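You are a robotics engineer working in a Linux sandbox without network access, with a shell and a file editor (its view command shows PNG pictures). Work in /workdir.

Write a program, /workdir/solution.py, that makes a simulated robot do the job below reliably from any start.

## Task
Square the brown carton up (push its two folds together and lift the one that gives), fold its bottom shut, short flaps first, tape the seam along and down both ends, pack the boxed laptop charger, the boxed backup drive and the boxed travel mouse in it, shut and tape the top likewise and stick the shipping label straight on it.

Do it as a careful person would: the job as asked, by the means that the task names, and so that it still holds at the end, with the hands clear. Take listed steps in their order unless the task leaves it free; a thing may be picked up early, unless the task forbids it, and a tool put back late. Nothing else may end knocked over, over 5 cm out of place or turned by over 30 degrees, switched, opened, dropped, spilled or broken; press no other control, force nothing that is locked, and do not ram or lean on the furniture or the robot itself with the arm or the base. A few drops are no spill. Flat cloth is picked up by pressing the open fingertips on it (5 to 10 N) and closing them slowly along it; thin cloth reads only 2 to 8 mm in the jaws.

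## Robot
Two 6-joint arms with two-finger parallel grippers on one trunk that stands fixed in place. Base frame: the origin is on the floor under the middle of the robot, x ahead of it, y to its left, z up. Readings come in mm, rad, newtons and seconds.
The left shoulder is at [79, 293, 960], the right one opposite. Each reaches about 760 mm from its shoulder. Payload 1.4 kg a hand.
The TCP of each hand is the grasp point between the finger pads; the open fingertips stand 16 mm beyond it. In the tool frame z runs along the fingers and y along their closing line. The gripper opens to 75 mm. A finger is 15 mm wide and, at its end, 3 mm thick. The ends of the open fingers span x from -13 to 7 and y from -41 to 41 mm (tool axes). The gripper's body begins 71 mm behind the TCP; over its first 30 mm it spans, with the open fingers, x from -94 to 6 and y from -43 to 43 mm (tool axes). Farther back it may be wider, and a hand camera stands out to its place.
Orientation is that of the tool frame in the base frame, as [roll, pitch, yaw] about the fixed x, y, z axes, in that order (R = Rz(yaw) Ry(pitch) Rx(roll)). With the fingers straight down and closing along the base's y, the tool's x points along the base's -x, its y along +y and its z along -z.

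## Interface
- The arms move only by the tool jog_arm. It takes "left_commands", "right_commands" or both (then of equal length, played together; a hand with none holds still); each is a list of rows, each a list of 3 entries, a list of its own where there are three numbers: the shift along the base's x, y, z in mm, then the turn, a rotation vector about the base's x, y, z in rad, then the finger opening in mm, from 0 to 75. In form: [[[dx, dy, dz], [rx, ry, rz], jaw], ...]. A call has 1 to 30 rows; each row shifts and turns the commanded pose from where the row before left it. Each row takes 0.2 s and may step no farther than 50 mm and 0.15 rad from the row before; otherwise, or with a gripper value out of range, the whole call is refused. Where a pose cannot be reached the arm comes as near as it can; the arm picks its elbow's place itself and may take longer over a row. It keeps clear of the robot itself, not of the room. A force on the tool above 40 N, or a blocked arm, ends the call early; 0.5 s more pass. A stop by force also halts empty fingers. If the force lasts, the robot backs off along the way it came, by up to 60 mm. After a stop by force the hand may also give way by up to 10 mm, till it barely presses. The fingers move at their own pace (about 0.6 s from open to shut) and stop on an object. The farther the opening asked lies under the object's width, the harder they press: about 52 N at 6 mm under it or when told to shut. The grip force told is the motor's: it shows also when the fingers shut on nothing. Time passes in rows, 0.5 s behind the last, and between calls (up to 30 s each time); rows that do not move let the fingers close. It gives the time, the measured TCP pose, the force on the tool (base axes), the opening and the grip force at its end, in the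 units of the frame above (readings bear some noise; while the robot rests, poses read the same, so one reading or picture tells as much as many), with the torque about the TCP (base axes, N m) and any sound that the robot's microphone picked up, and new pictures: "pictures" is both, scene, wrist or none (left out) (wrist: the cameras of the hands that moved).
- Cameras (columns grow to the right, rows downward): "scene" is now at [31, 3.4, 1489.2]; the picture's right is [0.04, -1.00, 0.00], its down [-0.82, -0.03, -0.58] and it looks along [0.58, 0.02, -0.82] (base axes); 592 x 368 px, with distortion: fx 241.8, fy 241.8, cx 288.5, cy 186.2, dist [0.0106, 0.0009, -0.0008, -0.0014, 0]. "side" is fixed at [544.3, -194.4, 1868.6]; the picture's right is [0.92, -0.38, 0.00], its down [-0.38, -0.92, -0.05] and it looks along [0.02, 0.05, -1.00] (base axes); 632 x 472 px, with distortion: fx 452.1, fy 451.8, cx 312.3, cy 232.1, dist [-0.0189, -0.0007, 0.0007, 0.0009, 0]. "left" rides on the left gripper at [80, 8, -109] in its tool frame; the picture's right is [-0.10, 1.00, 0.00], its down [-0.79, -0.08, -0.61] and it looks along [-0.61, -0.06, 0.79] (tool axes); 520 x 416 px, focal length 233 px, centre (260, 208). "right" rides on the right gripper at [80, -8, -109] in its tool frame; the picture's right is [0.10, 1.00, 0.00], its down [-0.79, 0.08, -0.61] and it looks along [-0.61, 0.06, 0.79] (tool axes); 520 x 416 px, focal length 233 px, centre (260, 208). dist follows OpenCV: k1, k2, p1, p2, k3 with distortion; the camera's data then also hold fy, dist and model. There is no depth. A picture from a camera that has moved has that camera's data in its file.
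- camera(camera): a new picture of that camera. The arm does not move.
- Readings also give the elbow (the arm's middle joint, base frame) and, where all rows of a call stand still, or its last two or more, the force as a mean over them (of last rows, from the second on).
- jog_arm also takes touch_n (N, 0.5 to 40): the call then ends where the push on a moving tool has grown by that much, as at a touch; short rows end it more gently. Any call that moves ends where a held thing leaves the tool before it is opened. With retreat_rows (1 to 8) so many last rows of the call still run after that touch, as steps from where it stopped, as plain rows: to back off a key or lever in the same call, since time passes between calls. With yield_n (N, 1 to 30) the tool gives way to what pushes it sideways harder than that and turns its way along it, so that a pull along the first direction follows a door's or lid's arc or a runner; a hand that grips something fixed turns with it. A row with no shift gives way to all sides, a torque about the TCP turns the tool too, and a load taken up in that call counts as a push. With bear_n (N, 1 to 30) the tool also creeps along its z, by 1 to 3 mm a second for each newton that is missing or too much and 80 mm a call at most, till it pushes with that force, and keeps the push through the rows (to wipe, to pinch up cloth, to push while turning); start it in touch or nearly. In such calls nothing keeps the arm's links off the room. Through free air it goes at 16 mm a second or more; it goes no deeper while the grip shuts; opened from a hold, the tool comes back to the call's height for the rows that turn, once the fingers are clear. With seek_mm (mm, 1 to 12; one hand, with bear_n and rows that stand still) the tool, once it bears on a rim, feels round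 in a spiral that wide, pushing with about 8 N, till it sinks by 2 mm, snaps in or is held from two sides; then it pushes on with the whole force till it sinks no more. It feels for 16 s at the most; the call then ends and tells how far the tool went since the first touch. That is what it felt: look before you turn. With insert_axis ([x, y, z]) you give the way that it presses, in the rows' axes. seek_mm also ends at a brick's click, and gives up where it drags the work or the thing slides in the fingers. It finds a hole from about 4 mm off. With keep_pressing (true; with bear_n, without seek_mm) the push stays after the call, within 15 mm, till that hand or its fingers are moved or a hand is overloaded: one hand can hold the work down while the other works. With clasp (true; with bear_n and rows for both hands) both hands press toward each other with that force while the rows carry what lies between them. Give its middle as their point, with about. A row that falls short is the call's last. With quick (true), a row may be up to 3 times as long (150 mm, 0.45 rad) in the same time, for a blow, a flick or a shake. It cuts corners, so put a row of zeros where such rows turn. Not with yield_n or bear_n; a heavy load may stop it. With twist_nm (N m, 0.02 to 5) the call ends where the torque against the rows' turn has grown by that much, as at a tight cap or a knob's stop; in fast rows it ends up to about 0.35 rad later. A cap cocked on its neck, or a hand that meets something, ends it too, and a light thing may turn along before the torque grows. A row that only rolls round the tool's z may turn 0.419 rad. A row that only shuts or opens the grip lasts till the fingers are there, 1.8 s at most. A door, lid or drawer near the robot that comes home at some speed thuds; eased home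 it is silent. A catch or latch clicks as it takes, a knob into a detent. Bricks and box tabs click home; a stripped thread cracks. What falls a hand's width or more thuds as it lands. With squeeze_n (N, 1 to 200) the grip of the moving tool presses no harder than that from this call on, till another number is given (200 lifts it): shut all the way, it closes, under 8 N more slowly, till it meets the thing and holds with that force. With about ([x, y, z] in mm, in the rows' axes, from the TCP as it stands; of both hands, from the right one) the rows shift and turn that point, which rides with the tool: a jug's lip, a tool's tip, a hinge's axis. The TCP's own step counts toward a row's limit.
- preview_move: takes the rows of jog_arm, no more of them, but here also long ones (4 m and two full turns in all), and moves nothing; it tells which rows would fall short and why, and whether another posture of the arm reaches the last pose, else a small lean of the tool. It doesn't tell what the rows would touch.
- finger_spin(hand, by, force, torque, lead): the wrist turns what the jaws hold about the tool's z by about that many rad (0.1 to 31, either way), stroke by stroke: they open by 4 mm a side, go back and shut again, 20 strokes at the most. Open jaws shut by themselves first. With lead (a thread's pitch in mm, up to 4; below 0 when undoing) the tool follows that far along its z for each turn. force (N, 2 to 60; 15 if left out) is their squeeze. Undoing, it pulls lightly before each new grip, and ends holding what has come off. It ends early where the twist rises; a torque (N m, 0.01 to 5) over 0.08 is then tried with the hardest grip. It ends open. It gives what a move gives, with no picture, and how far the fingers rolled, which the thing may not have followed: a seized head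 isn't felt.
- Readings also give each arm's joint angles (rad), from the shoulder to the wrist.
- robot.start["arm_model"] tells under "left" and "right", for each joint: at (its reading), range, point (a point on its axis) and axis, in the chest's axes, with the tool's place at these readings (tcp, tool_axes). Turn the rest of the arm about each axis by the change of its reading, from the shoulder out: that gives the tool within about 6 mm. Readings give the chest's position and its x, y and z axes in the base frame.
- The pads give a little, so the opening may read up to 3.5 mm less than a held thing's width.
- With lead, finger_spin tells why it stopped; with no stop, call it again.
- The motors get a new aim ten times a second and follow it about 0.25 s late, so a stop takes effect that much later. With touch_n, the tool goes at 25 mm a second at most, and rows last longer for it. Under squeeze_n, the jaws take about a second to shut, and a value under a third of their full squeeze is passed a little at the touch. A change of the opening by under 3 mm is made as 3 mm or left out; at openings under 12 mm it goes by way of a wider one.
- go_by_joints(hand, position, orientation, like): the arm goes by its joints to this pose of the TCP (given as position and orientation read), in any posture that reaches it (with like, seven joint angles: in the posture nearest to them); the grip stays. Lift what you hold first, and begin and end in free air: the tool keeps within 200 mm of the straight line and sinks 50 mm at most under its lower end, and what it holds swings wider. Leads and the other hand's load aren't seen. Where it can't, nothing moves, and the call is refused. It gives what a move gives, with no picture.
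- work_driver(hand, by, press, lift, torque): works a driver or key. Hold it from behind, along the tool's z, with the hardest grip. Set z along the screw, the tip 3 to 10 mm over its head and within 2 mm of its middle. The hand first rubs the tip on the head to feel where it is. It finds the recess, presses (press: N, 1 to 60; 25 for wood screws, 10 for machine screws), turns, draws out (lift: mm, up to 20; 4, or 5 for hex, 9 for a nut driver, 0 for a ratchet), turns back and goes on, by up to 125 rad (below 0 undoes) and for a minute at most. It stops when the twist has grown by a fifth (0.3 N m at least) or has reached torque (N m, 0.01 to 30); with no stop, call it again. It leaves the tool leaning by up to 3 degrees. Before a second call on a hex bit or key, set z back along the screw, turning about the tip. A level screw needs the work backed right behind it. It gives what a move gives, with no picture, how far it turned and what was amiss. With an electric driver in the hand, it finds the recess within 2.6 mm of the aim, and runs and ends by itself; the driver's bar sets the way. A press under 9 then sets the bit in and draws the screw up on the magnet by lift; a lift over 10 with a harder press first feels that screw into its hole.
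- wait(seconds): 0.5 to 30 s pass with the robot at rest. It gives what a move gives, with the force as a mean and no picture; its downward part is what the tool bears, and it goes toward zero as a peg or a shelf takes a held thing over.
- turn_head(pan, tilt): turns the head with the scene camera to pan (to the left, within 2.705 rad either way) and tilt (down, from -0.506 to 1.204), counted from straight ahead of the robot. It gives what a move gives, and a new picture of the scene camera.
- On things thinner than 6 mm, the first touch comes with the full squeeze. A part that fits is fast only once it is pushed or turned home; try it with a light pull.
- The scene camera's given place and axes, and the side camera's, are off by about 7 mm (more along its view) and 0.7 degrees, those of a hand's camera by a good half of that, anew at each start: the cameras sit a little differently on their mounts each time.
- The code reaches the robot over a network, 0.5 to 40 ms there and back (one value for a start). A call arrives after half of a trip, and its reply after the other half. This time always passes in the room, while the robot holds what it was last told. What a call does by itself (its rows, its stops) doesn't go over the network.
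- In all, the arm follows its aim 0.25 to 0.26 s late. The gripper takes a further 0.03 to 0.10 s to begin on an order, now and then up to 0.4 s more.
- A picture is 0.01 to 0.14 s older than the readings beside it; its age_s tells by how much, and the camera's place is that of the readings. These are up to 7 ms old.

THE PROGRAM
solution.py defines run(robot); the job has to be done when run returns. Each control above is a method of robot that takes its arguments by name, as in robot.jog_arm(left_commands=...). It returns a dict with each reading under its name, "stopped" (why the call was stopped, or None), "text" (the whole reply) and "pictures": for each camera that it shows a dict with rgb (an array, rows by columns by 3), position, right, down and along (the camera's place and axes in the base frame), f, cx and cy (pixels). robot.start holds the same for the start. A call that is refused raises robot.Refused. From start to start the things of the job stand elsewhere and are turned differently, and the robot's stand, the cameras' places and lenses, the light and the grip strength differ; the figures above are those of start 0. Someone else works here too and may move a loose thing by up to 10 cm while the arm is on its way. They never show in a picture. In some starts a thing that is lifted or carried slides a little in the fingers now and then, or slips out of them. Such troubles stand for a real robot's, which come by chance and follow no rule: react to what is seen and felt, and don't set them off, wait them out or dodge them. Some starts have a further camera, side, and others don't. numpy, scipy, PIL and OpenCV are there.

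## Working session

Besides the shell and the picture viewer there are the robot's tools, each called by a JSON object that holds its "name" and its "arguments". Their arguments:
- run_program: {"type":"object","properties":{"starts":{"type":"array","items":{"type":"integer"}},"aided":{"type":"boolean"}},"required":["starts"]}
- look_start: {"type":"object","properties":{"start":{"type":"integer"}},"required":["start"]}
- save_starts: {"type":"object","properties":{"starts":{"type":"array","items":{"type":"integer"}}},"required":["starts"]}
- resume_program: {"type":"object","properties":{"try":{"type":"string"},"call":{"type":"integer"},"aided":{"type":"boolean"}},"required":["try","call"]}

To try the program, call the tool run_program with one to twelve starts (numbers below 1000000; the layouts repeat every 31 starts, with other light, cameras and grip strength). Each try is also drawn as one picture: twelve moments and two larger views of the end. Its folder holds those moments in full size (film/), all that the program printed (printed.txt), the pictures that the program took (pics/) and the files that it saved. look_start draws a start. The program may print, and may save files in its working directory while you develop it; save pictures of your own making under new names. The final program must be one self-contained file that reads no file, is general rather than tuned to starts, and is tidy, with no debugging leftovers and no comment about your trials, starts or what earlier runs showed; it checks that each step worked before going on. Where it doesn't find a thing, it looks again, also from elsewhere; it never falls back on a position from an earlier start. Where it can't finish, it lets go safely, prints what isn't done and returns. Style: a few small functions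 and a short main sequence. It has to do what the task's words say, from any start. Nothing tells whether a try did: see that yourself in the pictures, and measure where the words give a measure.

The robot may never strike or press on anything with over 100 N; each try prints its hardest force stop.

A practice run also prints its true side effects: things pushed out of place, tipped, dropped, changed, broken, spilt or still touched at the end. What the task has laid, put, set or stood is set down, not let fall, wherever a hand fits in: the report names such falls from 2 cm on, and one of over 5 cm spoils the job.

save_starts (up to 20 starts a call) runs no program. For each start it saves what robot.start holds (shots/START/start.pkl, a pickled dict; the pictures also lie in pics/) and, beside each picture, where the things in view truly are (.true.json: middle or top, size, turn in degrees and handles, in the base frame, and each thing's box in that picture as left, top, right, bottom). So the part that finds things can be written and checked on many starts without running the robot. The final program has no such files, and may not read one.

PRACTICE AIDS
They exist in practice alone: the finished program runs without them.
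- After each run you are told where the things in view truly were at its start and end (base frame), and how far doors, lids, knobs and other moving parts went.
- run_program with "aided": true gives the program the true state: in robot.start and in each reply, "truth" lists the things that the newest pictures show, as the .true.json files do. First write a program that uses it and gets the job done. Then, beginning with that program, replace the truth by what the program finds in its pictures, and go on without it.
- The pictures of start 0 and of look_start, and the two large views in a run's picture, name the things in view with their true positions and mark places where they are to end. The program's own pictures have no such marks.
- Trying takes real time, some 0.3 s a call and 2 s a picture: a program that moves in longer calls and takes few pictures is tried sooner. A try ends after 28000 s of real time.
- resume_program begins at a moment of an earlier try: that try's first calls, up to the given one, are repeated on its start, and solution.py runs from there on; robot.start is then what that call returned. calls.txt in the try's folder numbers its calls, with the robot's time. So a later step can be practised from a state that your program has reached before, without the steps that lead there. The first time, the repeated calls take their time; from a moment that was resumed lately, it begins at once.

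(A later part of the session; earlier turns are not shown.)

```bash
cd /workdir && cat src/10_base.py src/40_arms.py src/45_plan.py
```

```text
"""Square up a flat carton, shut and tape its bottom, pack it, shut and tape its top, label it.

Lengths are in mm, forces in N, angles in degrees (joint angles and rotation vectors in rad).
"""
import re
from collections import namedtuple
from contextlib import suppress
from copy import deepcopy
from functools import cache, partial
from itertools import cycle, groupby, product

import cv2
import numpy as np
from scipy.ndimage import binary_fill_holes
from scipy.spatial.distance import cdist
from scipy.spatial.transform import Rotation

X, Y, Z = np.eye(3)
ZERO = np.zeros(3)
HANDS = ('left', 'right')
CAMERAS = ('scene', *HANDS)
BENCH, ROOM_LEFT = 740.0, 480.0


class Trouble(Exception):
    """A step did not work."""


def succeeds(step, *arguments):
    try:
        step(*arguments)
    except Trouble:
        return False
    return True


# ---------------------------------------------------------------- geometry

def unit(v):
    return np.asarray(v, float) / np.linalg.norm(v)


def rot(vector):
    return cv2.Rodrigues(np.asarray(vector, float))[0]


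def rotvec(matrix):
    return Rotation.from_matrix(matrix).as_rotvec()


def turn(axis, degrees):
    return rot(np.asarray(axis) * np.radians(degrees))


def mix(a, b, degrees):
    """Direction a, swung by an angle toward the perpendicular direction b."""
    return a * np.cos(np.radians(degrees)) + b * np.sin(np.radians(degrees))


def level(heading):
    return mix(X, Y, heading)


def heading_of(v):
    return np.degrees(np.arctan2(v[1], v[0]))


def wrap(degrees, period=360):
    return (degrees + period / 2) % period - period / 2


def on_bench(p, height=0.0):
    return np.array([p[0], p[1], BENCH + height])


def frame(fingers, camera_side):
    """Tool frame with the fingers along one direction and the camera toward another."""
    z = unit(fingers)
    x = unit(camera_side - z * (z @ camera_side))
    return np.column_stack([x, np.cross(z, x), z])


def reaching(heading, slope, roll=0.0):
    """Tool frame whose fingers point along a heading and down by a slope, camera below."""
    ahead = level(heading)
    return frame(mix(ahead, -Z, slope), mix(-Z, -ahead, slope)) @ turn(Z, roll)


# ---------------------------------------------------------------- the arms' build

JOINT_MIN = np.array([-2.583, -1.536, 0.035, -1.536, 0.035, -2.059])
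JOINT_MAX = np.array([3.019, 2.059, 3.054, 1.536, 3.107, 2.059])
JOINT_SWEEP = np.array([450, 300, 300, 250, 200, 100])
STIFFNESS = np.array([330e3, 400e3, 280e3, 14e3, 12e3, 10e3])
LINKS = np.array([[0, 0, 0], [20, 0, 0], [20, 0, 264], [265, 0, 324], [339, 0, 324],
                  [374.3, 0, 324], [505.3, 0, 280.0]])
LINK_WEIGHTS, FLEX = [0, 0, 12, 5, 4.5, 8, 3], 1.05e-6
SIDE = {'left': 1, 'right': -1}
TIP = np.array([-3, 0, 16.0])


def shoulder(hand):
    return np.array([60, 300 * SIDE[hand], 960.0])


def forward(hand, joints):
    """Points on the six joint axes and the TCP, the tool frame, and the axes."""
    side = SIDE[hand]
    points = LINKS + shoulder(hand)
    axes = np.array([-side * Z, Y, Y, Y, side * Z, -side * X])
    tool = np.column_stack([-Z, Y, X])
    for j, angle in enumerate(joints - np.array([0, 0, np.pi / 2, 0, np.pi / 2, 0])):
        step = rot(axes[j] * angle)
        points[j + 1:] = points[j] + (points[j + 1:] - points[j]) @ step.T
        axes[j + 1:] = axes[j + 1:] @ step.T
        tool = step @ tool
    return points, tool, axes


def inverse(hand, tcp, tool):
    """Joint angles for a pose, and the room (degrees, or mm / 2 of reach) left to the limits."""
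    side = SIDE[hand]
    wrist = tcp - tool @ [44, 0, 166.3] - shoulder(hand)
    swing = np.arctan2(wrist[1], wrist[0])
    local = rot(-swing * Z) @ tool
    pitch = np.arctan2(-local[2, 2], local[0, 2])
    pitch += 2 * np.pi * (pitch < -2)
    yaw = np.arcsin(np.clip(local[1, 2], -1, 1))
    out = np.hypot(wrist[0], wrist[1]) - 20 - 74 * np.cos(pitch)
    up = wrist[2] + 74 * np.sin(pitch)
    upper, fore, span = 264, np.hypot(245, 60), np.hypot(out, up)
    bend = np.arccos(np.clip((span ** 2 + upper ** 2 - fore ** 2) / (2 * span * upper), -1, 0.996))
    lift = np.arctan2(out, up) - bend
    dip = np.arctan2(upper * np.cos(lift) - up, out - upper * np.sin(lift)) + np.arctan2(60, 245)
    rest = (rot(pitch * Y) @ rot(yaw * Z)).T @ local
    joints = np.array([-side * swing, lift, dip - lift + np.pi / 2, pitch - dip,
                       np.pi / 2 + side * yaw, -side * np.arctan2(rest[2, 1], rest[1, 1])])
    room = np.degrees(min((joints - JOINT_MIN).min(), (JOINT_MAX - joints).min()))
    return joints, min(room, (upper + fore - span) / 2)


def droop(hand, joints):
    """How far the links bend under their own weight, as joint angles."""
    points, _, axes = forward(hand, joints)
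    moments = np.cross(points[None] - points[:6, None], -Z) * np.triu([LINK_WEIGHTS] * 6)[..., None]
    return FLEX * (axes * moments.sum(1)).sum(1)


def true_arm(hand, joints, errors):
    """Like forward, for an arm whose errors are six joint offsets and a shift."""
    points, tool, axes = forward(hand, joints + errors[:6] + droop(hand, joints))
    return points + errors[6:9], tool, axes


# ---------------------------------------------------------------- moving the arms

Aim = namedtuple('Aim', 'point tool jaw force at', defaults=(None, ZERO, TIP))
Aim.__doc__ = 'The tool point at goes to point and exerts force there; jaw None leaves the grip.'
Load = namedtuple('Load', 'weight middle bulk', defaults=(0.0, ZERO, ZERO[None]))
Load.__doc__ = 'What a hand holds: its weight, its middle and points that outline it, in the tool frame.'
GIVE, GENTLY = np.r_[[0.28] * 3, [0.03] * 3], {'touch_n': 14}
REST = np.array([0.0, -0.3, 1.35, 0.55, 1.57, 0.0])


def tcp_of(aim):
    return aim.point - aim.tool @ aim.at


def aim_of(hand, joints):
    points, tool, _ = forward(hand, joints)
    return Aim(points[-1] + tool @ TIP, tool)


def backed(aim, distance, jaw=None):
    return aim._replace(point=aim.point - distance * aim.tool[:, 2], jaw=jaw)


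def between(a, b, share):
    start = tcp_of(a) + a.tool @ b.at
    return Aim(start + share * (b.point - start), rot(share * rotvec(b.tool @ a.tool.T)) @ a.tool,
               b.jaw, a.force + share * (b.force - a.force), b.at)


class Bot:
    """The robot, with its arms' errors taken out as far as the pictures have shown them."""

    def __init__(self, robot):
        self.robot, self.reply, self.rested, self.belief = robot, robot.start, None, Belief()
        self.belief.set('scene', 0, HEAD_SIGMA)
        self.mounts, self.sent, self.aims, self.bench_colours = {}, {}, {}, {}
        self.jaws, self.heard, self.homes, self.edge = dict.fromkeys(HANDS, 75.0), [], {}, None
        self.loads, self.adrift, self.fixtures = dict.fromkeys(HANDS, Load()), set(), []
        for hand in HANDS:
            self.belief.set(hand, 0, ARM_SIGMA)
            self.take_up(hand)
            self.aims[hand] = self.where(hand)
            (tcp, tool), (eye, axes) = self.sent[hand], camera_pose(robot.start['pictures'][hand])
            self.mounts[hand] = tool.T @ (eye - tcp), tool.T @ axes

    def take_up(self, hand):
        """Note that the hand's commanded pose is now the measured one."""
        self.sent[hand] = (np.array(self.reply[hand + '_position'], float),
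                           Rotation.from_euler('xyz', self.reply[hand + '_orientation']).as_matrix())

    def anchor(self, hand):
        """Command the hand's present goal anew as an absolute pose; it has to be in free air."""
        tcp, tool = self.sent[hand]
        with suppress(self.robot.Refused):
            self.reply = self.robot.go_by_joints(
                hand=hand, position=tcp.tolist(), orientation=Rotation.from_matrix(tool).as_euler('xyz').tolist(),
                like=list(self.reply[hand + '_joint angles']))
            self.adrift.discard(hand)

    def readings(self, hand):
        return np.delete(self.reply[hand + '_joint angles'], 2)

    def joints(self, hand):
        """The joint readings, less what the links give under load."""
        return self.readings(hand) - GIVE * (inverse(hand, *self.sent[hand])[0] - self.readings(hand))

    def where(self, hand, at=TIP):
        points, tool, _ = true_arm(hand, self.joints(hand), self.belief[hand])
        return Aim(points[-1] + tool @ at, tool, at=at)

    def gap(self, hand):
        return self.reply[hand + '_finger_gap']

    def force(self, hand):
        return np.array(self.reply.get(hand + '_mean force', self.reply[hand + '_contact_force']))

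    def shifted(self, hand, shift=ZERO, **changes):
        return self.aims[hand]._replace(point=self.aims[hand].point + shift, **{'jaw': None, **changes})

    def command(self, hand, aim):
        """The joint command that brings the true tool to the aim, bearing its force and load."""
        errors = self.belief[hand]
        joints = inverse(hand, tcp_of(aim) - errors[6:9], aim.tool)[0]
        points, _, axes = forward(hand, joints)
        weight, middle, _ = self.loads[hand]
        moments = (np.cross(aim.point - points[:6], aim.force)
                   + np.cross(tcp_of(aim) + aim.tool @ middle - points[:6], weight * Z))
        bearing = (1 + GIVE) * (axes * moments).sum(1) / STIFFNESS
        return joints - errors[:6] - droop(hand, joints) + bearing

    def move(self, speed=25, swing=0.11, hold=1, options={}, **paths):
        """Move the named hands in step, on straight lines through an aim or a list of aims."""
        paths = {hand: path if isinstance(path, list) else [path] for hand, path in paths.items()}
        stages = []
        for goals in zip(*paths.values()):
            legs = [(hand, self.aims[hand], goal) for hand, goal in zip(paths, goals)]
            count = int(max(max(np.linalg.norm(b.point - between(a, b, 0).point) / speed,
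                                np.linalg.norm(rotvec(b.tool @ a.tool.T)) / swing,
                                np.linalg.norm(b.force - a.force) / 4) for _, a, b in legs) + 0.999) or 1
            stages += [{hand: (self.command(hand, between(a, b, (k + 1) / count)), b.jaw) for hand, a, b in legs}
                       for k in range(count)]
            self.aims.update(zip(paths, goals))
        self.play(stages, hold, **options)

    def arrive(self, hand, aim, speed=10):
        """Move to an aim, and lead the command on by what the joints' friction has left; gives that lead."""
        self.move(speed, options=GENTLY, **{hand: aim})
        lead = np.clip(0.8 * (aim.point - self.where(hand, aim.at).point), -8, 8)
        if np.linalg.norm(lead) > 2:
            self.move(options=GENTLY, **{hand: self.shifted(hand, lead)})
        return lead

    def follow(self, hand, aims):
        """Push through some aims, leading the command on where the hand lags sideways; gives its last miss."""
        lead = ZERO
        for aim in aims:
            self.move(10, **{hand: aim._replace(point=aim.point + lead)})
            miss = self.where(hand, aim.at).point - aim.point
            lead = np.clip(lead - 0.6 * miss * [1, 1, 0], -12, 12)
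        return miss

    def travel(self, hold=1, **goals):
        """Move the named hands through free air by their joints, to aims or joint angles."""
        legs = {}
        for hand, goal in goals.items():
            goal = goal if isinstance(goal, Aim) else aim_of(hand, goal)
            legs[hand] = inverse(hand, *self.sent[hand])[0], self.command(hand, goal), goal.jaw
            self.aims[hand] = goal
        count = int(max(abs(b - a) @ [9, 6, 6, 5, 5, 4] for a, b, _ in legs.values()) * 0.8) + 2
        shares = (1 - np.cos(np.pi * np.arange(1, count + 1) / count)) / 4 + np.arange(1, count + 1) / count / 2
        self.play([{hand: (a + share * (b - a), jaw) for hand, (a, b, jaw) in legs.items()} for share in shares], hold)

    def grip(self, hand, jaw, squeeze=200):
        self.move(hold=3 if squeeze == 200 else 7, options={'squeeze_n': squeeze}, **{hand: self.shifted(hand, jaw=jaw)})
        return self.gap(hand)

    def rows_to(self, stage):
        """The rows that lead each hand on to a joint command and an opening."""
        changes = {}
        for hand, (joints, jaw) in stage.items():
            points, tool, _ = forward(hand, np.clip(joints, JOINT_MIN + 0.005, JOINT_MAX - 0.005))
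            changes[hand] = points[-1] - self.sent[hand][0], rotvec(tool @ self.sent[hand][1].T)
            self.sent[hand] = points[-1], tool
            self.jaws[hand] = self.jaws[hand] if jaw is None else float(jaw)
        parts = int(max(max(np.linalg.norm(shift) / 49, np.linalg.norm(spin) / 0.147)
                        for shift, spin in changes.values())) + 1
        return [{hand: [(shift / parts).tolist(), (spin / parts).tolist(), self.jaws[hand]]
                 for hand, (shift, spin) in changes.items()}] * parts

    def play(self, stages, hold, **options):
        """Send stages of joint commands.

        A call that is cut short is a trouble, unless open jaws only lost touch or a pose was just out of reach.
        """
        rows = [(k, row) for k, stage in enumerate(stages + stages[-1:] * hold) for row in self.rows_to(stage)]
        for first in range(0, len(rows), 30):
            commands = {hand + '_commands': [row[hand] for _, row in rows[first:first + 30]] for hand in stages[0]}
            self.reply = self.robot.jog_arm(pictures='none', **options, **commands)
            stop, text = self.reply['stopped'], self.reply['text']
            self.heard += re.findall(r'\w+', ' '.join(re.findall(r'heard: (.*)', text)))
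            if not stop and 'out of reach' not in text:
                continue
            halted = HANDS if stop else stages[0]
            for hand in halted:
                self.take_up(hand)
            self.adrift.update(() if stop else halted)
            lost = re.search(r'row (\d+) \((\w+) hand\): the held thing left', stop or '')
            short = re.search(r'row (\d+): [^;]*; short by ([\d.]+) mm', text)
            if lost and self.jaws[lost[2]] > 0:
                self.note('harmless', stop)
                kept = {hand: (self.command(hand, self.aims[hand]), None) for hand in halted}
                done = min(rows[first + int(lost[1]) - 1][0], len(stages) - 1)
                return self.play([kept | stage for stage in stages[done:]], hold, **options)
            if short and not stop and float(short[2]) < 25:
                self.note('SHORT', short[0])
                left = stages[rows[first + int(short[1]) - 1][0] + 1:]
                return left and self.play(left, hold, **options)
            self.aims |= {hand: self.where(hand) for hand in halted}
            self.loads |= {lost[2]: Load()} if lost else {}
            raise Trouble(stop or 'a pose is out of reach')

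    def snap(self, camera):
        """A view from a camera, once the soft joints have come to rest."""
        if self.reply is not self.rested:
            self.reply = self.rested = self.robot.wait(seconds=0.8)
        picture = self.robot.camera(camera=camera)['pictures'][camera]
        if camera == 'scene':
            view = View(camera, picture)
        else:
            view = View(camera, picture, self.joints(camera), self.mounts[camera])
        view.place(self.belief)
        for hand in set(HANDS) - {camera}:
            view.hide(balls(hand, self.where(hand), self.gap(hand))[0], RADII)
        if camera in self.bench_colours:
            view.classify(self.bench_colours[camera])
        return view


# ---------------------------------------------------------------- keeping clear

HAND_BALLS = np.array(
    [[x, side * y, 16 - 87 * t, 3 + 2 * t, side] for t in np.linspace(0.15, 1, 6) for side in (1, -1)
     for x in np.linspace(-9 - 81 * t, 3, 2 + int(4 * t)) for y in {2 + 3 * t, min(27 * t, 20)}]
    + [[x, y, z, 10, 0] for x in range(-84, 0, 20) for y in (-33, 0, 33) for z in (-81, -93)]
    + [[x, y, -72, 2, 0] for x in (-93, 5) for y in range(-42, 43, 21)]
    + [[x, 58 * side, -88, 10, -side] for x in (-84, -60) for side in (1, -1)]
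    + [[-44, 0, z, 31, 0] for z in (-115, -140, -166)]
    + [[x, 0, -126, 6, 0] for x in range(0, 61, 15)] + [[86, 0, -124, 17, 0]], float)
RADII = np.r_[HAND_BALLS[:, 3], [28] * 2, [38, 42], [36] * 12]
BERTHS = np.r_[np.maximum(HAND_BALLS[:, 3] + 4, 1.65 * HAND_BALLS[:, 3] - 1), 36, 36, 50, 46, 46, 46, 50, 56, 70, 90, 112,
               112, 90, 80, 80, 80]
FROM_TIP = np.r_[np.clip((TIP[2] - HAND_BALLS[:, 2]) / 100, 0.15, 1), [1] * 16]
FURNITURE = [(Z[None], BENCH, True), (-Y[None], -ROOM_LEFT, False),
             (*faces(slab('dark', np.array([40, 0, 770]), 138 * X, 448 * Y, 96 * Z)), False),
             (*faces(slab('dark', np.array([10, 0, 860]), 70 * X, 70 * Y, 700 * Z)), False)]


def balls(hand, aim, jaw):
    """Centres of balls that fill the hand and the arm, and the room to the joints' limits."""
    joints, room = inverse(hand, tcp_of(aim), aim.tool)
    points, _, axes = forward(hand, joints)
    local = HAND_BALLS[:, :3] + HAND_BALLS[:, 4:] * jaw / 2 * Y
    motor = points[4] + 0.19 * (points[3] - points[4]) + np.outer([52, 76], SIDE[hand] * axes[4])
    return np.vstack([tcp_of(aim) + local @ aim.tool.T, motor, np.linspace(points[4], points[3], 2),
                      np.linspace(points[3], points[2], 7), np.linspace(points[2], points[1], 5)]), room


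def obstacles(bot, ignore=(), touched=()):
    """The faces of the things' solids, and whether the fingertips are meant to touch them."""
    return bot.fixtures + [(*faces(solid), name in touched) for name in bot.belief.shapes if name not in ('mat', *ignore)
                           for solid in bot.belief.solids(name)]


def gap_round(centres, walls, other):
    """The least clearance of an arm's balls from obstacles and from the other arm's balls."""
    gaps = []
    for normals, offsets, touched in walls + FURNITURE:
        gap = (centres @ normals.T - offsets).max(1) - RADII
        gaps.append((gap + 2) / FROM_TIP if touched else gap)
    if other is not None:
        gaps.append((cdist(centres, other[0]) - BERTHS).min(1) - BERTHS)
    return np.min(gaps)


def ease(hand, aim, jaw, walls, other=None):
    """How freely the hand stands there: the least of its clearance (mm) and its joints' room."""
    centres, room = balls(hand, aim, jaw)
    return min(2 * room, gap_round(centres, walls, other))


def clearance(points, walls):
    return min((points @ normals.T - offsets).max(1).min() for normals, offsets, _ in walls)


def edge_points(solids):
    return np.vstack([row for solid in solids for row in np.linspace(solid.corners, np.roll(solid.corners, 1, 0), 9)])


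def other_hand(hand):
    return HANDS[hand == 'left']


def best_of(options, scores, enough=np.inf):
    """The option whose least score is the highest, or the first that has enough; and that score."""
    best, highest = None, -np.inf
    for option in options:
        least = enough
        for score in scores(option):
            least = min(least, score)
            if least <= highest:
                break
        else:
            best, highest = option, least
        if highest >= enough:
            break
    return best, highest


def choose(bot, hand, plans, scenes, beside=(None,), enough=25, needed=-8):
    """The plan (a list of aims) whose tightest aim is the easiest; earlier plans win ties.

    scenes are the obstacles, and beside the other hand's aims, at each step of a plan.
    """
    mate = other_hand(hand)
    others = [aim and balls(mate, aim, bot.jaws[mate] if aim.jaw is None else aim.jaw) for aim in beside]

    def eases(plan):
        jaw = bot.jaws[hand]
        yield from (2 * inverse(hand, tcp_of(aim), aim.tool)[1] for aim in plan)
        for aim, walls, other in zip(plan, cycle(scenes), cycle(others)):
            jaw = jaw if aim.jaw is None else aim.jaw
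            yield ease(hand, aim, jaw, walls, other)
    best, least = best_of(plans, eases, enough)
    bot.note('ease', hand, round(least), describe(best[0].tool))
    if least < needed:
        raise Trouble(f'the {hand} hand finds no room')
    return best


TOOLS = [reaching(heading, slope, roll) for slope in (60, 70, 50, 80, 40, 30, 20)
         for heading in range(-140, 141, 20) for roll in range(-180, 180, 30)]


def ways_between(hand, start, end):
    """Lists of joint angles to pass between two postures, the shortest first."""
    def above(joints):
        points, tool, _ = forward(hand, joints)
        lifted = [inverse(hand, points[-1] + up * Z - back * tool[:, 2], tool)[0]
                  for up, back in ((80, 0), (50, 60), (150, 30), (0, 60))]
        return [[], *([np.clip(q, JOINT_MIN + 0.1, JOINT_MAX - 0.1)] for q in lifted)]
    middles = [[], [(start + end) / 2 + [0, -0.3, -0.1, 0.2, 0, 0]], [(start + end) / 4 + REST / 2], [REST],
               [np.r_[q[0], REST[1:3], q[3:]] for q in (start, end)]]
    return sorted((a + b + c for a, b, c in product(above(start), middles, above(end))), key=len)


def go(bot, hand, goal):
    """Travel through free air to an aim or to joint angles, by the simplest way that is clear."""
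    goal = goal if isinstance(goal, Aim) else aim_of(hand, goal)
    start, end = bot.joints(hand), inverse(hand, tcp_of(goal), goal.tool)[0]
    walls, mate, jaw = obstacles(bot), other_hand(hand), bot.jaws[hand] if goal.jaw is None else goal.jaw
    other = balls(mate, bot.where(mate), bot.jaws[mate])

    def free(joints):
        aim = aim_of(hand, joints)
        return min(gap_round(balls(hand, aim, jaw)[0], walls, other),
                   clearance(tcp_of(aim) + bot.loads[hand].bulk @ aim.tool.T, walls + FURNITURE))
    ends = [(joints, free(joints)) for joints in (start, end)]

    @cache
    def spare(a, b):
        stops = np.linspace(a, b, int(abs(np.subtract(a, b)) @ JOINT_SWEEP / 25) + 3)[1:]
        return min(free(q) - min(20, *(gap + abs(q - there) @ JOINT_SWEEP / 12 for there, gap in ends)) for q in stops)

    def spares(way):
        stops = [tuple(q) for q in (start, *way, end)]
        return map(spare, stops, stops[1:])
    best, least = best_of(ways_between(hand, start, end), spares, -2)
    if least < -2: bot.note('way', hand, len(best), round(least), [round(gap) for _, gap in ends])  # DEV
    for joints in best:
        bot.travel(hold=0, **{hand: joints})
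    bot.travel(**{hand: goal})
    if hand in bot.adrift or np.linalg.norm(bot.where(hand, goal.at).point - goal.point) > 14:
        bot.note('ANCHOR', hand, bot.where(hand, goal.at).point - goal.point)
        bot.anchor(hand)


def pointing_at(hand, target, distance):
    """Aims from which the hand's camera has the target in the free half of its picture."""
    straight = heading_of(target - shoulder(hand))
    for slope in (55, 45, 65, 35, 80):
        for heading in straight - SIDE[hand] * np.array([25, 10, 40, -5]):
            tool = reaching(heading, slope)
            yield [Aim(target - tool @ [10, 0, distance], tool, 75)]
```

```bash
cd /workdir && cat src/64_flaps.py
```

```text
# ---------------------------------------------------------------- folding flaps

LEFT_END, RIGHT_END, NEAR, FAR = range(4)
CREASING = (14, 27, 40, 58, 76, 60, 46)
LEANS = {'left': (80, 60, 50, 40, 30, 20, 10, 0), 'right': (-25, -15, -35, -5)}


def rim(bot):
    return bot.belief.shapes['carton'].args[0]


def hinge(bot, flap):
    return hinges(rim(bot), bot.belief['carton'])[flap]


def on_flap(bot, flap, angle, reach, along, off):
    """A point off the middle plane of an upper flap that is folded in by an angle."""
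    middle, half, inward = hinge(bot, flap)
    return middle + along * unit(half) + reach * mix(Z, inward, angle) + off * mix(-inward, Z, angle)


def scene_with(bot, angles, touched=(), held=None):
    """The obstacles as they are once some flaps stand at other angles, without a flap that is held."""
    pose = bot.belief['carton']
    pose[4 + np.array(list(angles), int)] = list(angles.values())
    return obstacles(bot, ['carton']) + [(*faces(solid), k // 2 in touched)
                                         for k, solid in enumerate(box_shape(rim(bot), pose)) if (k - 1) / 2 != held]


def believe_flaps(bot, angles):
    for flap, angle in angles.items():
        bot.belief.mean[bot.belief.slots['carton'][4 + flap]] = angle


def wall_pose(bot, flap):
    middle, half, _ = hinge(bot, flap)
    return [*middle[:2], heading_of(half)]


def carried(aim, start, goal):
    """An aim that rides with a thing from one pose on the bench to another."""
    spin = turn(Z, goal[2] - start[2])
    return aim._replace(point=on_bench(goal) + spin @ (aim.point - on_bench(start)), tool=spin @ aim.tool)


def believe_near_wall(bot, wall, skew):
    middle = on_bench(wall) + (SHORT + BOARD) / 2 * level(wall[2] - 90 + skew)
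    bot.belief.mean[bot.belief.slots['carton'][:4]] = *middle[:2], wall[2], skew


def pinch_flap(bot, hand, flap, angles=(), reach=58, shared=2, others={}):
    """Pinch a long flap at the hand's own end and bear down; gives aims that swing it through some angles.

    The other hand stays where it is for the first few of the steps. It is then away, and other
    flaps may be at other angles.
    """
    _, half, inward = hinge(bot, flap)
    own, now = SIDE[hand] * unit(half), bot.belief['carton'][4 + flap]
    angles = [now, now, *angles]

    def path(lean, side, place):
        aims = [Aim(on_flap(bot, flap, angle, reach, SIDE[hand] * place, 0),
                    frame(-mix(mix(Z, inward, angle), own, lean), side * own), 9, at=ZERO) for angle in angles]
        return [backed(aims[0], 65, 30), backed(aims[0], 0, 30), *aims[2:], slid_off(aims[-1], 14)]
    first, then = (scene_with(bot, changes, [flap, LEFT_END, RIGHT_END], flap) for changes in ({}, others))
    aims = choose(bot, hand, (path(lean, side, place) for place in (85, 75, 65, 55) for lean in LEANS[hand]
                              for side in (1, -1)), [first] * shared + [then] * len(angles),
                  [bot.where(other_hand(hand))] * shared + [None] * len(angles), 14)
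    aims = approach(bot, hand, flap, aims)
    bot.move(12, **{hand: aims[:2]})
    if not 0.7 < bot.grip(hand, 0) < 8:
        raise Trouble('the flap is not in the fingers')
    bot.move(**{hand: bot.shifted(hand, force=-3 * Z)})
    return [aim._replace(jaw=None, force=-3 * Z) for aim in aims[2:-1]]


def slid_off(aim, jaw=None):
    """The fingertips drawn back along the fingers; a hand that lies low raises its wrist meanwhile."""
    fingers = aim.tool[:, 2]
    return Aim(tcp_of(aim) + aim.tool @ TIP - 55 * fingers,
               turn(unit(np.cross(Z, fingers)), 20 * (fingers[2] > -0.4)) @ aim.tool, jaw)


def withdraw(bot, hand, jaw=None):
    """Ease off, open the jaws if told or else lift them, and draw the hand back."""
    lift = (0 if jaw else 15) * Z
    bot.move(8, hold=3 if jaw else 1, **{hand: bot.shifted(hand, lift, force=ZERO, jaw=jaw)})
    bot.move(15, **{hand: slid_off(bot.shifted(hand, lift))})


def flap_path(bot, hand, flap, angles, ways, tools, jaw=0, others={}, beside=(), rising=0, push=3):
    """Aims that swing a flap through some angles with a fingertip, by the clearest of the tools and ways.

    A way is the reach from the hinge and the place along it, for all angles or for each. With open
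    jaws the flap stands between the fingers, and the outer finger pushes it. The last aim also has
    to suit the angles of other flaps, and later aims of the other hand, if these are given. The fingers
    get steeper by rising as the flap goes down.
    """
    inward, now = hinge(bot, flap)[2], bot.belief['carton'][4 + flap]
    steps = [(now, 0, 30, 45 if jaw else 10), (now, 0, 25, 0), (now, 0, 4, 0)]
    steps += [(angle, k, 2, 0) for k, angle in enumerate(angles)]

    def path(tool, way):
        tip = TIP - jaw / 2 * Y * np.sign(inward @ tool[:, 1])
        reach, place, _ = np.broadcast_arrays(*way, angles)
        upright = unit(np.cross(Z, tool[:, 2]))
        return [Aim(on_flap(bot, flap, angle, reach[k], place[k], off) + lift * Z,
                    turn(upright, rising * np.clip(angle / 70, 0, 1)) @ tool, jaw,
                    push * (off == 2) * mix(inward, -Z, angle), tip) for angle, k, off, lift in steps]
    scenes = [scene_with(bot, {flap: step[0]}, [flap]) for step in steps[:-1]]
    scenes.append(scene_with(bot, {flap: angles[-1], **others}, range(max(flap, RIGHT_END) + 1 + (flap == NEAR))))
    paths = (aims + aims[-1:] * len(beside) for tool in tools for way in ways for aims in [path(tool, way)])
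    return choose(bot, hand, paths, scenes + scenes[-1:] * len(beside),
                  [bot.where(other_hand(hand))] * len(steps) + list(beside), 20)[:len(steps)]


def approach(bot, hand, flap, aims):
    """Go to the first of some aims at a flap and look at the carton; gives the aims as they should then be."""
    go(bot, hand, aims[0])
    before = wall_pose(bot, flap)
    check_carton(bot)
    return [carried(aim, before, wall_pose(bot, flap)) for aim in aims]


def check_carton(bot):
    glance(bot, CAMERAS, 'carton', [7, 7, 3, 2, 5, 5, 3, 3], (26, 18, 12, 7, 4))


def press_flap(bot, hand, flap, angles, *plan, **options):
    """Swing a short flap down, which squares the carton; if the tip is held up on the way, draw back and begin anew."""
    for _ in range(3):
        skew = bot.belief['carton'][3]
        believe_near_wall(bot, wall_pose(bot, NEAR), 0)
        aims = flap_path(bot, hand, flap, angles, *plan, **options)
        believe_near_wall(bot, wall_pose(bot, NEAR), skew)
        aims = approach(bot, hand, NEAR, aims)
        bot.move(10, **{hand: aims[:3]})
        miss = bot.follow(hand, aims[3:])
        bot.show(hand)
        if np.hypot(*miss[:2]) < 14 and -9 < miss[2] < 18:
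            believe_near_wall(bot, wall_pose(bot, NEAR), 0)
            return believe_flaps(bot, {flap: angles[-1]})
        bot.note('RETRY press', flap, miss)
        withdraw(bot, hand)
    raise Trouble('a flap does not go down')


def straddling(closing, slopes, twists=(0,)):
    """Tool frames whose jaws close along a level direction."""
    ahead = np.cross(closing, Z)
    return [frame(fingers, side * np.cross(turn(Z, twist) @ closing, fingers)) for twist in twists for slope in slopes
            for fingers in [turn(Z, twist) @ mix(ahead, -Z, slope)] for side in (1, -1)]


def draw_to(bot, place, aims):
    """Draw the carton to a place by the near flap, which the left hand holds; gives its aims as they are there."""
    wall = [*(on_bench(place) + (SHORT + BOARD) / 2 * level(place[2] + 90))[:2], place[2]]
    aims = [carried(aim, wall_pose(bot, NEAR), wall) for aim in aims]
    bot.move(6, 0.04, left=[bot.shifted('left', force=ZERO), aims[0]._replace(force=ZERO)])
    believe_near_wall(bot, wall, bot.belief['carton'][3])
    return aims


def stands(bot, flap):
    """Whether the head sees card where a flap would be if it stood upright."""
    view = bot.snap('scene')
    points = np.array([[on_flap(bot, flap, 0, reach, along, 0) for along in range(-40, 41, 10)] for reach in (45, 55, 65)])
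    bot.note('stands', view.sample(view.masks['card'], points).mean())
    return view.sample(view.masks['card'], points).mean() > 0.5


def crease_right_flap(bot):
    """Turn the right end toward the right hand by the near flap, and crease it; tells whether it stays half folded.

    The near flap is held clear of the short ones. A packed carton is heavy enough to have it bent out for good.
    """
    go(bot, 'right', REST)
    place = work_place(bot)
    turned = place + [-18, 20, -28]
    aims = draw_to(bot, turned, pinch_flap(bot, 'left', NEAR, (0, -12, -20, -8) if rim(bot) == UPRIGHT else (0, -4), 65, 3))
    bot.show('drawn')
    bot.move(8, left=aims[1:])
    bot.show('bent')
    believe_flaps(bot, {NEAR: -4})
    glance(bot, ['scene', 'left'], 'carton', [7, 7, 3, 8, 5, 5, 3, 3], (26, 18, 12, 7, 4))
    press_flap(bot, 'right', RIGHT_END, (22, 45, 70, 90), [((66, 61, 55, 50), (-54, -47, -40, -35))],
               [reaching(turned[2] - off, slope, roll) for slope in (60, 50) for off in range(10, 71, 10)
                for roll in range(0, 91, 15)], rising=12)
    bot.move(15, right=bot.shifted('right', 70 * Z - 50 * level(turned[2]), force=ZERO))
    believe_flaps(bot, {RIGHT_END: 42})
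    go(bot, 'right', REST)
    draw_to(bot, place, aims)
    withdraw(bot, 'left', 30)
    go(bot, 'left', REST)
    believe_flaps(bot, {NEAR: -2})
    bot.show('free')
    if not stands(bot, RIGHT_END):
        return True
    believe_flaps(bot, {RIGHT_END: 0})
    watch_carton(bot, [15, 15, 8, 10, 5, 5, 5, 5])
    return False


def shut_short_flaps(bot):
    """Fold the short flaps, each while the other hand holds the near flap; the right hand ends on both."""
    if not any(crease_right_flap(bot) for _ in range(3)):
        raise Trouble('a short flap does not crease')
    heading = bot.belief['carton'][2]
    bot.move(right=pinch_flap(bot, 'right', NEAR, (-7,))[0]._replace(force=-8 * Z))
    believe_flaps(bot, {NEAR: -6})
    press_flap(bot, 'left', LEFT_END, (22, 45, 70, 90), [((65, 61, 55, 45), (-52, -47, -40, -35))],
               [reaching(heading - off, slope, roll) for slope in (40, 45, 50) for off in (190, 200, 180, 210)
                for roll in (-90, 90, -60, 60)], push=4)
    withdraw(bot, 'right', 30)
    believe_flaps(bot, {NEAR: -2, RIGHT_END: 40})
    press_flap(bot, 'right', RIGHT_END, (52, 65, 78, 92), [((64, 66, 68, 68), s) for s in (-25, -30, -20, -15, -10)],
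               straddling(level(heading), (70, 75, 65, 80, 85)), 75, {FAR: 40})
    withdraw(bot, 'left')
    bot.show('covered')


def set_crease(bot, flap, aims):
    """Hold a pinched long flap right in till its crease has set, and let it go half folded."""
    bot.move(hold=35, left=aims[0])
    bot.show('held')
    bot.move(6, left=aims[1:])
    believe_flaps(bot, {flap: 38})
    withdraw(bot, 'left', 30)
    bot.show('creased')


def crease_far_flap(bot):
    """Fold the far flap over the short ones and draw the carton to its place by it; half folded, it keeps them down.

    While the flap is right in, the carton stands a little farther out, to keep the wrist off the robot's body.
    """
    aims, place = pinch_flap(bot, 'left', FAR, CREASING, shared=5), work_place(bot)
    bot.move(10, left=aims[:3])
    withdraw(bot, 'right')
    go(bot, 'right', REST)
    aims = [carried(aim, bot.belief['carton'], place + out * X) for aim, out in zip(aims[3:], (12, 18, 12, 0))]
    bot.move(6, left=aims[:2])
    set_crease(bot, FAR, aims[1:])
    bot.belief.mean[bot.belief.slots['carton'][:3]] = place
    believe_flaps(bot, {LEFT_END: 85, RIGHT_END: 85})


def crease_near_flap(bot):
    aims = draw_to(bot, work_place(bot), pinch_flap(bot, 'left', NEAR, CREASING))
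    bot.move(10, left=aims[:5])
    set_crease(bot, NEAR, aims[4:])


def press_long_flaps(bot):
    """Press both half-folded long flaps down at once, with a fingertip on each; tells whether both bear the hand."""
    angles = (45, 56, 68, 80, 90)

    def path(tool):
        edges = [on_flap(bot, flap, bot.belief['carton'][4 + flap], FLAP, 50, 0) for flap in (NEAR, FAR)]
        aims = [Aim(np.mean(edges, 0) + up * Z, tool, 75) for up in (50, 14, -8)]
        for angle in angles:
            near, far = (on_flap(bot, flap, angle, 55, 50, 2) for flap in (NEAR, FAR))
            aims.append(Aim((near + far) / 2, tool, min(75, np.linalg.norm(near - far)), (45 - angle) / 3.5 * Z))
        return aims
    tools = straddling(level(bot.belief['carton'][2] - 90), (50, 40, 60, 30), (0, 10, 20, -10))
    scenes = [scene_with(bot, {NEAR: angle, FAR: angle}, range(4)) for angle in (40, 40, 40, *angles)]
    hover = choose(bot, 'left', map(path, tools), scenes, enough=12)[0]
    go(bot, 'left', hover)
    check_carton(bot)
    aims = path(hover.tool)
    lead = bot.arrive('left', aims[1])
    bot.move(10, hold=0, left=aims[2]._replace(point=aims[2].point + lead))
    miss = bot.follow('left', aims[3:])
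    bot.note('pressed', miss)
    if np.hypot(*miss[:2]) < 12 and -5 < miss[2] < 15:
        believe_flaps(bot, dict.fromkeys(range(4), 90))
        return True
    bot.note('RETRY press long')
    bot.move(10, left=aims[-2::-1])
    watch_carton(bot, [25, 25, 8, 1, 5, 5, 5, 5])
    return False


def shut_long_flaps(bot):
    """Crease each long flap, then press both down; the left hand ends on them."""
    crease_far_flap(bot)
    for _ in range(3):
        crease_near_flap(bot)
        if press_long_flaps(bot):
            return
    raise Trouble('the long flaps do not go down')
```

```bash
cd /workdir && cat tools/kit.py; cat tools/sol tools/sm tools/seg
```

```text
"dev harness: logging, truth, checkpoints"
import sys,os,glob,pickle,time,traceback
sys.path[:0]=['/workdir/build']
import job
from job import *
np.set_printoptions(precision=1,suppress=True,linewidth=200)
def log(*a):
    with open('log.txt','a') as f: print(*a,file=f)
I=lambda v:np.round(v).astype(int)
class Proxy:
    def __init__(s,robot): s.r=robot;s.start=robot.start;s.Refused=robot.Refused;s.said=set();s.calls=0;s.truth={};s.seen=set();s.note(robot.start)
    def note(s,r):
        if r.get('truth'): s.seen={t['name'] for t in r['truth']}
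        for t in r.get('truth') or []: s.truth[t['name']]=t
    def __getattr__(s,n):
        def f(**k):
            r=getattr(s.r,n)(**k);s.calls+=1;s.note(r)
            for l in r.get('text','').split('\n'):
                if any(w in l.lower() for w in('sound','heard','microphone')) and l.strip()!='heard: rip': log('   ~',l[:150])
                elif n=='jog_arm' and not re.match(r'(time|left_|right_|chest|head pan|heard|$)',l) and l[:40] not in s.said: s.said.add(l[:40]);log('   ?',l[:500])
            return r
        return f
class Dev(Bot):
    heard=[];rested=None;gauge=0
    def play(s,stages,hold,**k):
        steps=stages[0]
        try: Bot.play(s,stages,hold,**k)
        except Trouble as e: log('  TROUBLE',str(e)[:100],[l[:400] for l in s.reply['text'].split('\n') if 'reach' in l],[I(s.where(h).point) for h in steps]);raise
        fr=[f for f in traceback.extract_stack() if f.name not in('play','move','travel','grip')][-1]
        for h in steps if fr.name not in('to','roll_over') else ():
            a=s.aims[h];w=s.where(h,a.at);q,m=inverse(h,tcp_of(a),a.tool)
            log('%s:%d'%(fr.name[:9],fr.lineno),'%.0f'%s.reply['time'],h[0],I(w.point),'e',I(w.point-a.point),I(np.degrees(rotvec(w.tool@a.tool.T))),'F',I(s.force(h)),'g%.0f'%s.gap(h),'!!%d'%m if m<3 else '')
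    def miss(s):
        T=s.robot.truth;w=[T.get('brown carton '+n) for n in('left wall','right wall')]
        if None in w or not w[0]['name'] in s.robot.seen or not w[1]['name'] in s.robot.seen: return ''
        a,c=[np.array(x['centre']) for x in w];p=s.belief['carton'];e=p[:2]+s.gauge-(a+c)[:2]/2
        return 'ERR along %.1f across %.1f yaw %.1f'%(e@level(p[2])[:2],e@level(p[2]-90)[:2],wrap(p[2]-heading_of(a-c),180))
    def errs(s): return errs(s.belief,{k:v for k,v in s.robot.truth.items()})
    def snap(s,c):
        v=Bot.snap(s,c);return v
    def mark(s,name):
        s.reply=s.robot.wait(seconds=0.5);d={k:v for k,v in s.__dict__.items() if k not in('robot','reply','rested')}
        pickle.dump((d,s.robot.calls,s.robot.truth,[s.reply[h+'_position'] for h in HANDS]),open('mark_%.1f.pkl'%s.reply['time'],'wb'));log('MARK',name,'call',s.robot.calls,'t',s.reply['time'])
    def show(s,tag='',cam='side'):
        r=s.robot.camera(camera=cam if cam in s.robot.start['pictures'] or s.has_side else 'scene');T=s.robot.truth;t=T.get('brown carton')
        if t: log('   >',tag,I(t['centre']),'yaw',t['yaw'],'tilt',t.get('tilt'),'old'*('brown carton' not in s.robot.seen),' '.join('%s=%s'%(''.join(w[0] for w in n.split()[2:]),t['now']) for n,t in sorted(T.items()) if 'now' in t and n in s.robot.seen and 'back wall' not in n and 'right wall' not in n and abs(t['now'])>1.5),[n for n in s.robot.seen if 'tape' in n and n!='red tape gun'] or '')
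def fix(b): b.__dict__.setdefault('fixtures',[(*faces(leaflet_space(b.belief,b.edge[0])),False)])
BORROW=[]
def begin(robot):
    p=Proxy(robot);st=robot.start
    if st['time']>0:
        found=[]
        for f in sorted(glob.glob('/workdir/runs/*/mark_*.pkl'))[::-1]:
            dt=abs(float(f.split('mark_')[1][:-4])-st['time'])
            if dt<.35:
                d,n,T,pos=pickle.load(open(f,'rb'));found.append((dt+max(np.abs(np.array(x)-st[h+'_position']).max() for h,x in zip(HANDS,pos)),len(found),f,d,n,T))
        if found and min(found)[0]<3:
            e,_,f,d,n,T=min(found)
            if e>.4:log('state mismatch',e,f)
            b=Dev.__new__(Dev);b.__dict__.update(d);b.loads={h:Load(*l) for h,l in b.loads.items()};b.__dict__.setdefault('homes',{});b.__dict__.setdefault('adrift',set());b.robot=p;b.reply=st;fix(b);p.calls=n;p.truth={**T,**p.truth};return b
        if BORROW:
            d,n,T,pos=pickle.load(open(sorted(glob.glob('/workdir/runs/%s/mark_*.pkl'%BORROW[0]),key=lambda f:float(f.split('mark_')[1][:-4]))[BORROW[1]],'rb'))
            b=Dev.__new__(Dev);b.__dict__.update(d);b.loads={h:Load() for h in HANDS};b.robot=p;b.reply=st;fix(b);p.calls=BORROW[2];p.truth={**T,**p.truth}
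            for h in HANDS: b.take_up(h);b.aims[h]=b.where(h);b.jaws[h]=b.gap(h)
            return b
        raise SystemExit('NO STATE %s %s %s'%(st['time'],st['left_position'],st['right_position']))
    b=Dev(p);b.has_side='side' in st['pictures'];return b
def describe(tool):
    heading, slope = heading_of(tool[:, 2]), np.degrees(np.arcsin(-tool[2, 2]))
    return round(heading), round(slope), round(heading_of((reaching(heading, slope).T @ tool)[:, 0]))
job.describe=describe;BOT=[];_refine=job.refine
def logged_refine(belief,views,reaches,names=None,rough=False):
    r=_refine(belief,views,reaches,names,rough)
    if BOT and not rough:
        f=sys._getframe(1);n=f.f_locals.get('name','carton');who=f.f_code.co_name;who=f.f_back.f_code.co_name if who=='refit' else who
        if who=='survey': log('   # fits',{k:round(float(v),2) for k,v in r.items()})
        else: log('   # fit',who,n,'%.2f'%r[n],belief[n],BOT[0].miss() if n=='carton' and len(belief[n])==8 else '')
    return r
job.refine=logged_refine
def note(s,*a): log('   #',*a)
Dev.note=note
def truths(T):
    o={}
    for n,k in(('charger','boxed laptop charger'),('drive','boxed backup drive'),('mouse','boxed travel mouse'),('feeder','shipping label'),('carton','brown carton')):
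        if k in T:o[n]=np.r_[T[k]['centre'][:2],T[k]['yaw']]
    if 'red tape gun' in T:t=T['red tape gun'];o['gun']=np.r_[(t['centre']+38.5*level(t['yaw'])+9.5*level(t['yaw']+90))[:2],t['yaw']]
    return o
def errs(belief,T):
    s=''
    for n,t in truths(T).items():
        if n in belief.slots:
            e=belief[n][:3]-t;e[2]=wrap(e[2],360 if n in('gun','feeder') else 180);s+=' %s %s'%(n[:2],e)
    return s
def pin(b):
    "shift the belief's gauge onto the truth (dev only)"
    T=truths(b.robot.truth);d=np.mean([T[n][:2]-b.belief[n][:2] for n in ITEMS],0);B=b.belief
    b.gauge=d;log('pinned',d)

def guard(f):
    def run(robot):
        b=begin(robot);BOT[:]=[b]
        try: f(b)
        except Exception as e:
            fr=traceback.extract_tb(e.__traceback__);log('FAILED',repr(e)[:150],[(x.name,x.lineno) for x in fr[2:8]]);b.show()
    return run
class DryRobot:
    "kinematic stand-in: goes exactly where it is told"
    Refused=RuntimeError
    def __init__(s,b): s.b=b;s.truth={};s.seen=set();s.calls=0;s.t=0;s.start=dict(pictures={})
    def reply(s,**k):
        r=dict(time=s.t,stopped=None,text='')
        for h in HANDS:
            p,R=s.b.sent[h];r.update({h+'_position':p,h+'_orientation':Rotation.from_matrix(R).as_euler('xyz'),h+'_joint angles':np.insert(inverse(h,p,R)[0],2,0),h+'_finger_gap':max(s.b.jaws[h],s.gap),h+'_contact_force':ZERO})
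        return r
    gap=2.5
    def jog_arm(s,**k): s.t+=.5+.2*len(k.get('left_commands',k.get('right_commands')));return s.reply()
    wait=reply
def dry(run,name=-1):
    "state of a checkpoint with a kinematic robot; pictures are skipped"
    f=sorted(glob.glob('/workdir/runs/%s*/mark_*.pkl'%run),key=lambda f:float(f.split('mark_')[1][:-4]))[name];d,n,T,pos=pickle.load(open(f,'rb'))
    b=Dev.__new__(Dev);b.__dict__.update(d);b.loads={h:Load(*l) for h,l in b.loads.items()};b.adrift=set();fix(b);b.robot=DryRobot(b);b.robot.truth=T;b.reply=b.robot.reply();b.show=b.mark=lambda *a:None;b.snap=lambda c:None;b.miss=lambda:''
    BOT[:]=[];job.refine=lambda bel,v,r,names=None,rough=False:dict.fromkeys(bel.shapes,.6);job.stands=lambda *a:False;b.follow=lambda h,aims:(b.move(10,**{h:aims}),ZERO)[1]
    os.chdir('/tmp');open('log.txt','w');return b
def why(hand,aim,jaw,walls,other=None):
    c,room=job.balls(hand,aim,jaw);R=job.RADII;o=[(2*room,'room%s'%I(np.degrees(inverse(hand,tcp_of(aim),aim.tool)[0])))]
    nm=lambda i:str(I(job.HAND_BALLS[i,:3])) if i<len(job.HAND_BALLS) else 'arm%d'%(i-len(job.HAND_BALLS))
    for k,(n,off,t) in enumerate(walls+job.FURNITURE):
        g=(c@n.T-off).max(1)-R;g=(g+2)/job.FROM_TIP if t else g;o.append((g.min(),'%s~w%d%s'%(nm(g.argmin()),k-len(walls),'t'*int(t))))
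    if other is not None:
        G=cdist(c,other[0])-job.BERTHS-job.BERTHS[:,None];i,j=np.unravel_index(G.argmin(),G.shape);o.append((G.min(),nm(i)+'~other'+nm(j)))
    return min(o)
def explain(limit=8):
    "make choose print what binds"
    old=job.choose
    def choose(bot,hand,plans,scenes,beside=(None,),enough=25,needed=0):
        p=old(bot,hand,plans,scenes,beside,enough,-99);mate=other_hand(hand);jaw=bot.jaws[hand];r=[]
        for k,(a,w,o) in enumerate(zip(p,cycle(scenes),cycle(beside))):
            jaw=jaw if a.jaw is None else a.jaw;e=why(hand,a,jaw,w,o and job.balls(mate,o,bot.jaws[mate] if o.jaw is None else o.jaw))
            if e[0]<limit:r.append('%d:%.0f %s'%(k,*e))
        print('  ',traceback.extract_stack()[-2].name,hand,describe(p[-1].tool),r);return p
    job.choose=choose

def steps(b,first=0,last=99):
    for k,(w,f) in list(enumerate(STEPS))[first:last+1]:
        f(b)
        if k==0 and b.robot.truth: pin(b)
        b.show('done %d'%k);b.mark('%d %s'%(k,w))
#!/bin/bash
# tools/sol < body  -> solution.py
cd /workdir; { echo "import sys; sys.path.insert(0,'/workdir/tools')"; echo "from kit import *"; echo "@guard"; echo "def run(b):"; sed 's/^/    /'; } > solution.py; python3 tools/build.py; python3 -m py_compile solution.py build/job.py
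#!/bin/bash
# summary of a batch: tools/sm 107 [regex]
for d in /workdir/runs/$1_*; do echo "== $(basename $d) $(grep MARK $d/log.txt | tail -1 | cut -c6-)"; grep -E "${2:-FAILED|RETRY|TROUBLE}" $d/log.txt | sed -E 's/ +/ /g; s/\[ /[/g; s/\.0([], ])/\1/g' | cut -c1-${3:-230}; done
#!/bin/bash
# tools/seg run from to [width]: log between two MARK regexes
sed -E 's/ +/ /g; s/\[ /[/g; s/\.0([], ])/\1/g' /workdir/runs/$1/log.txt | awk -v a="$2" -v b="$3" '$0~a{p=1} p{print} p&&$0~b{exit}' | grep -v "^ ?" | cut -c1-${4:-150}
```

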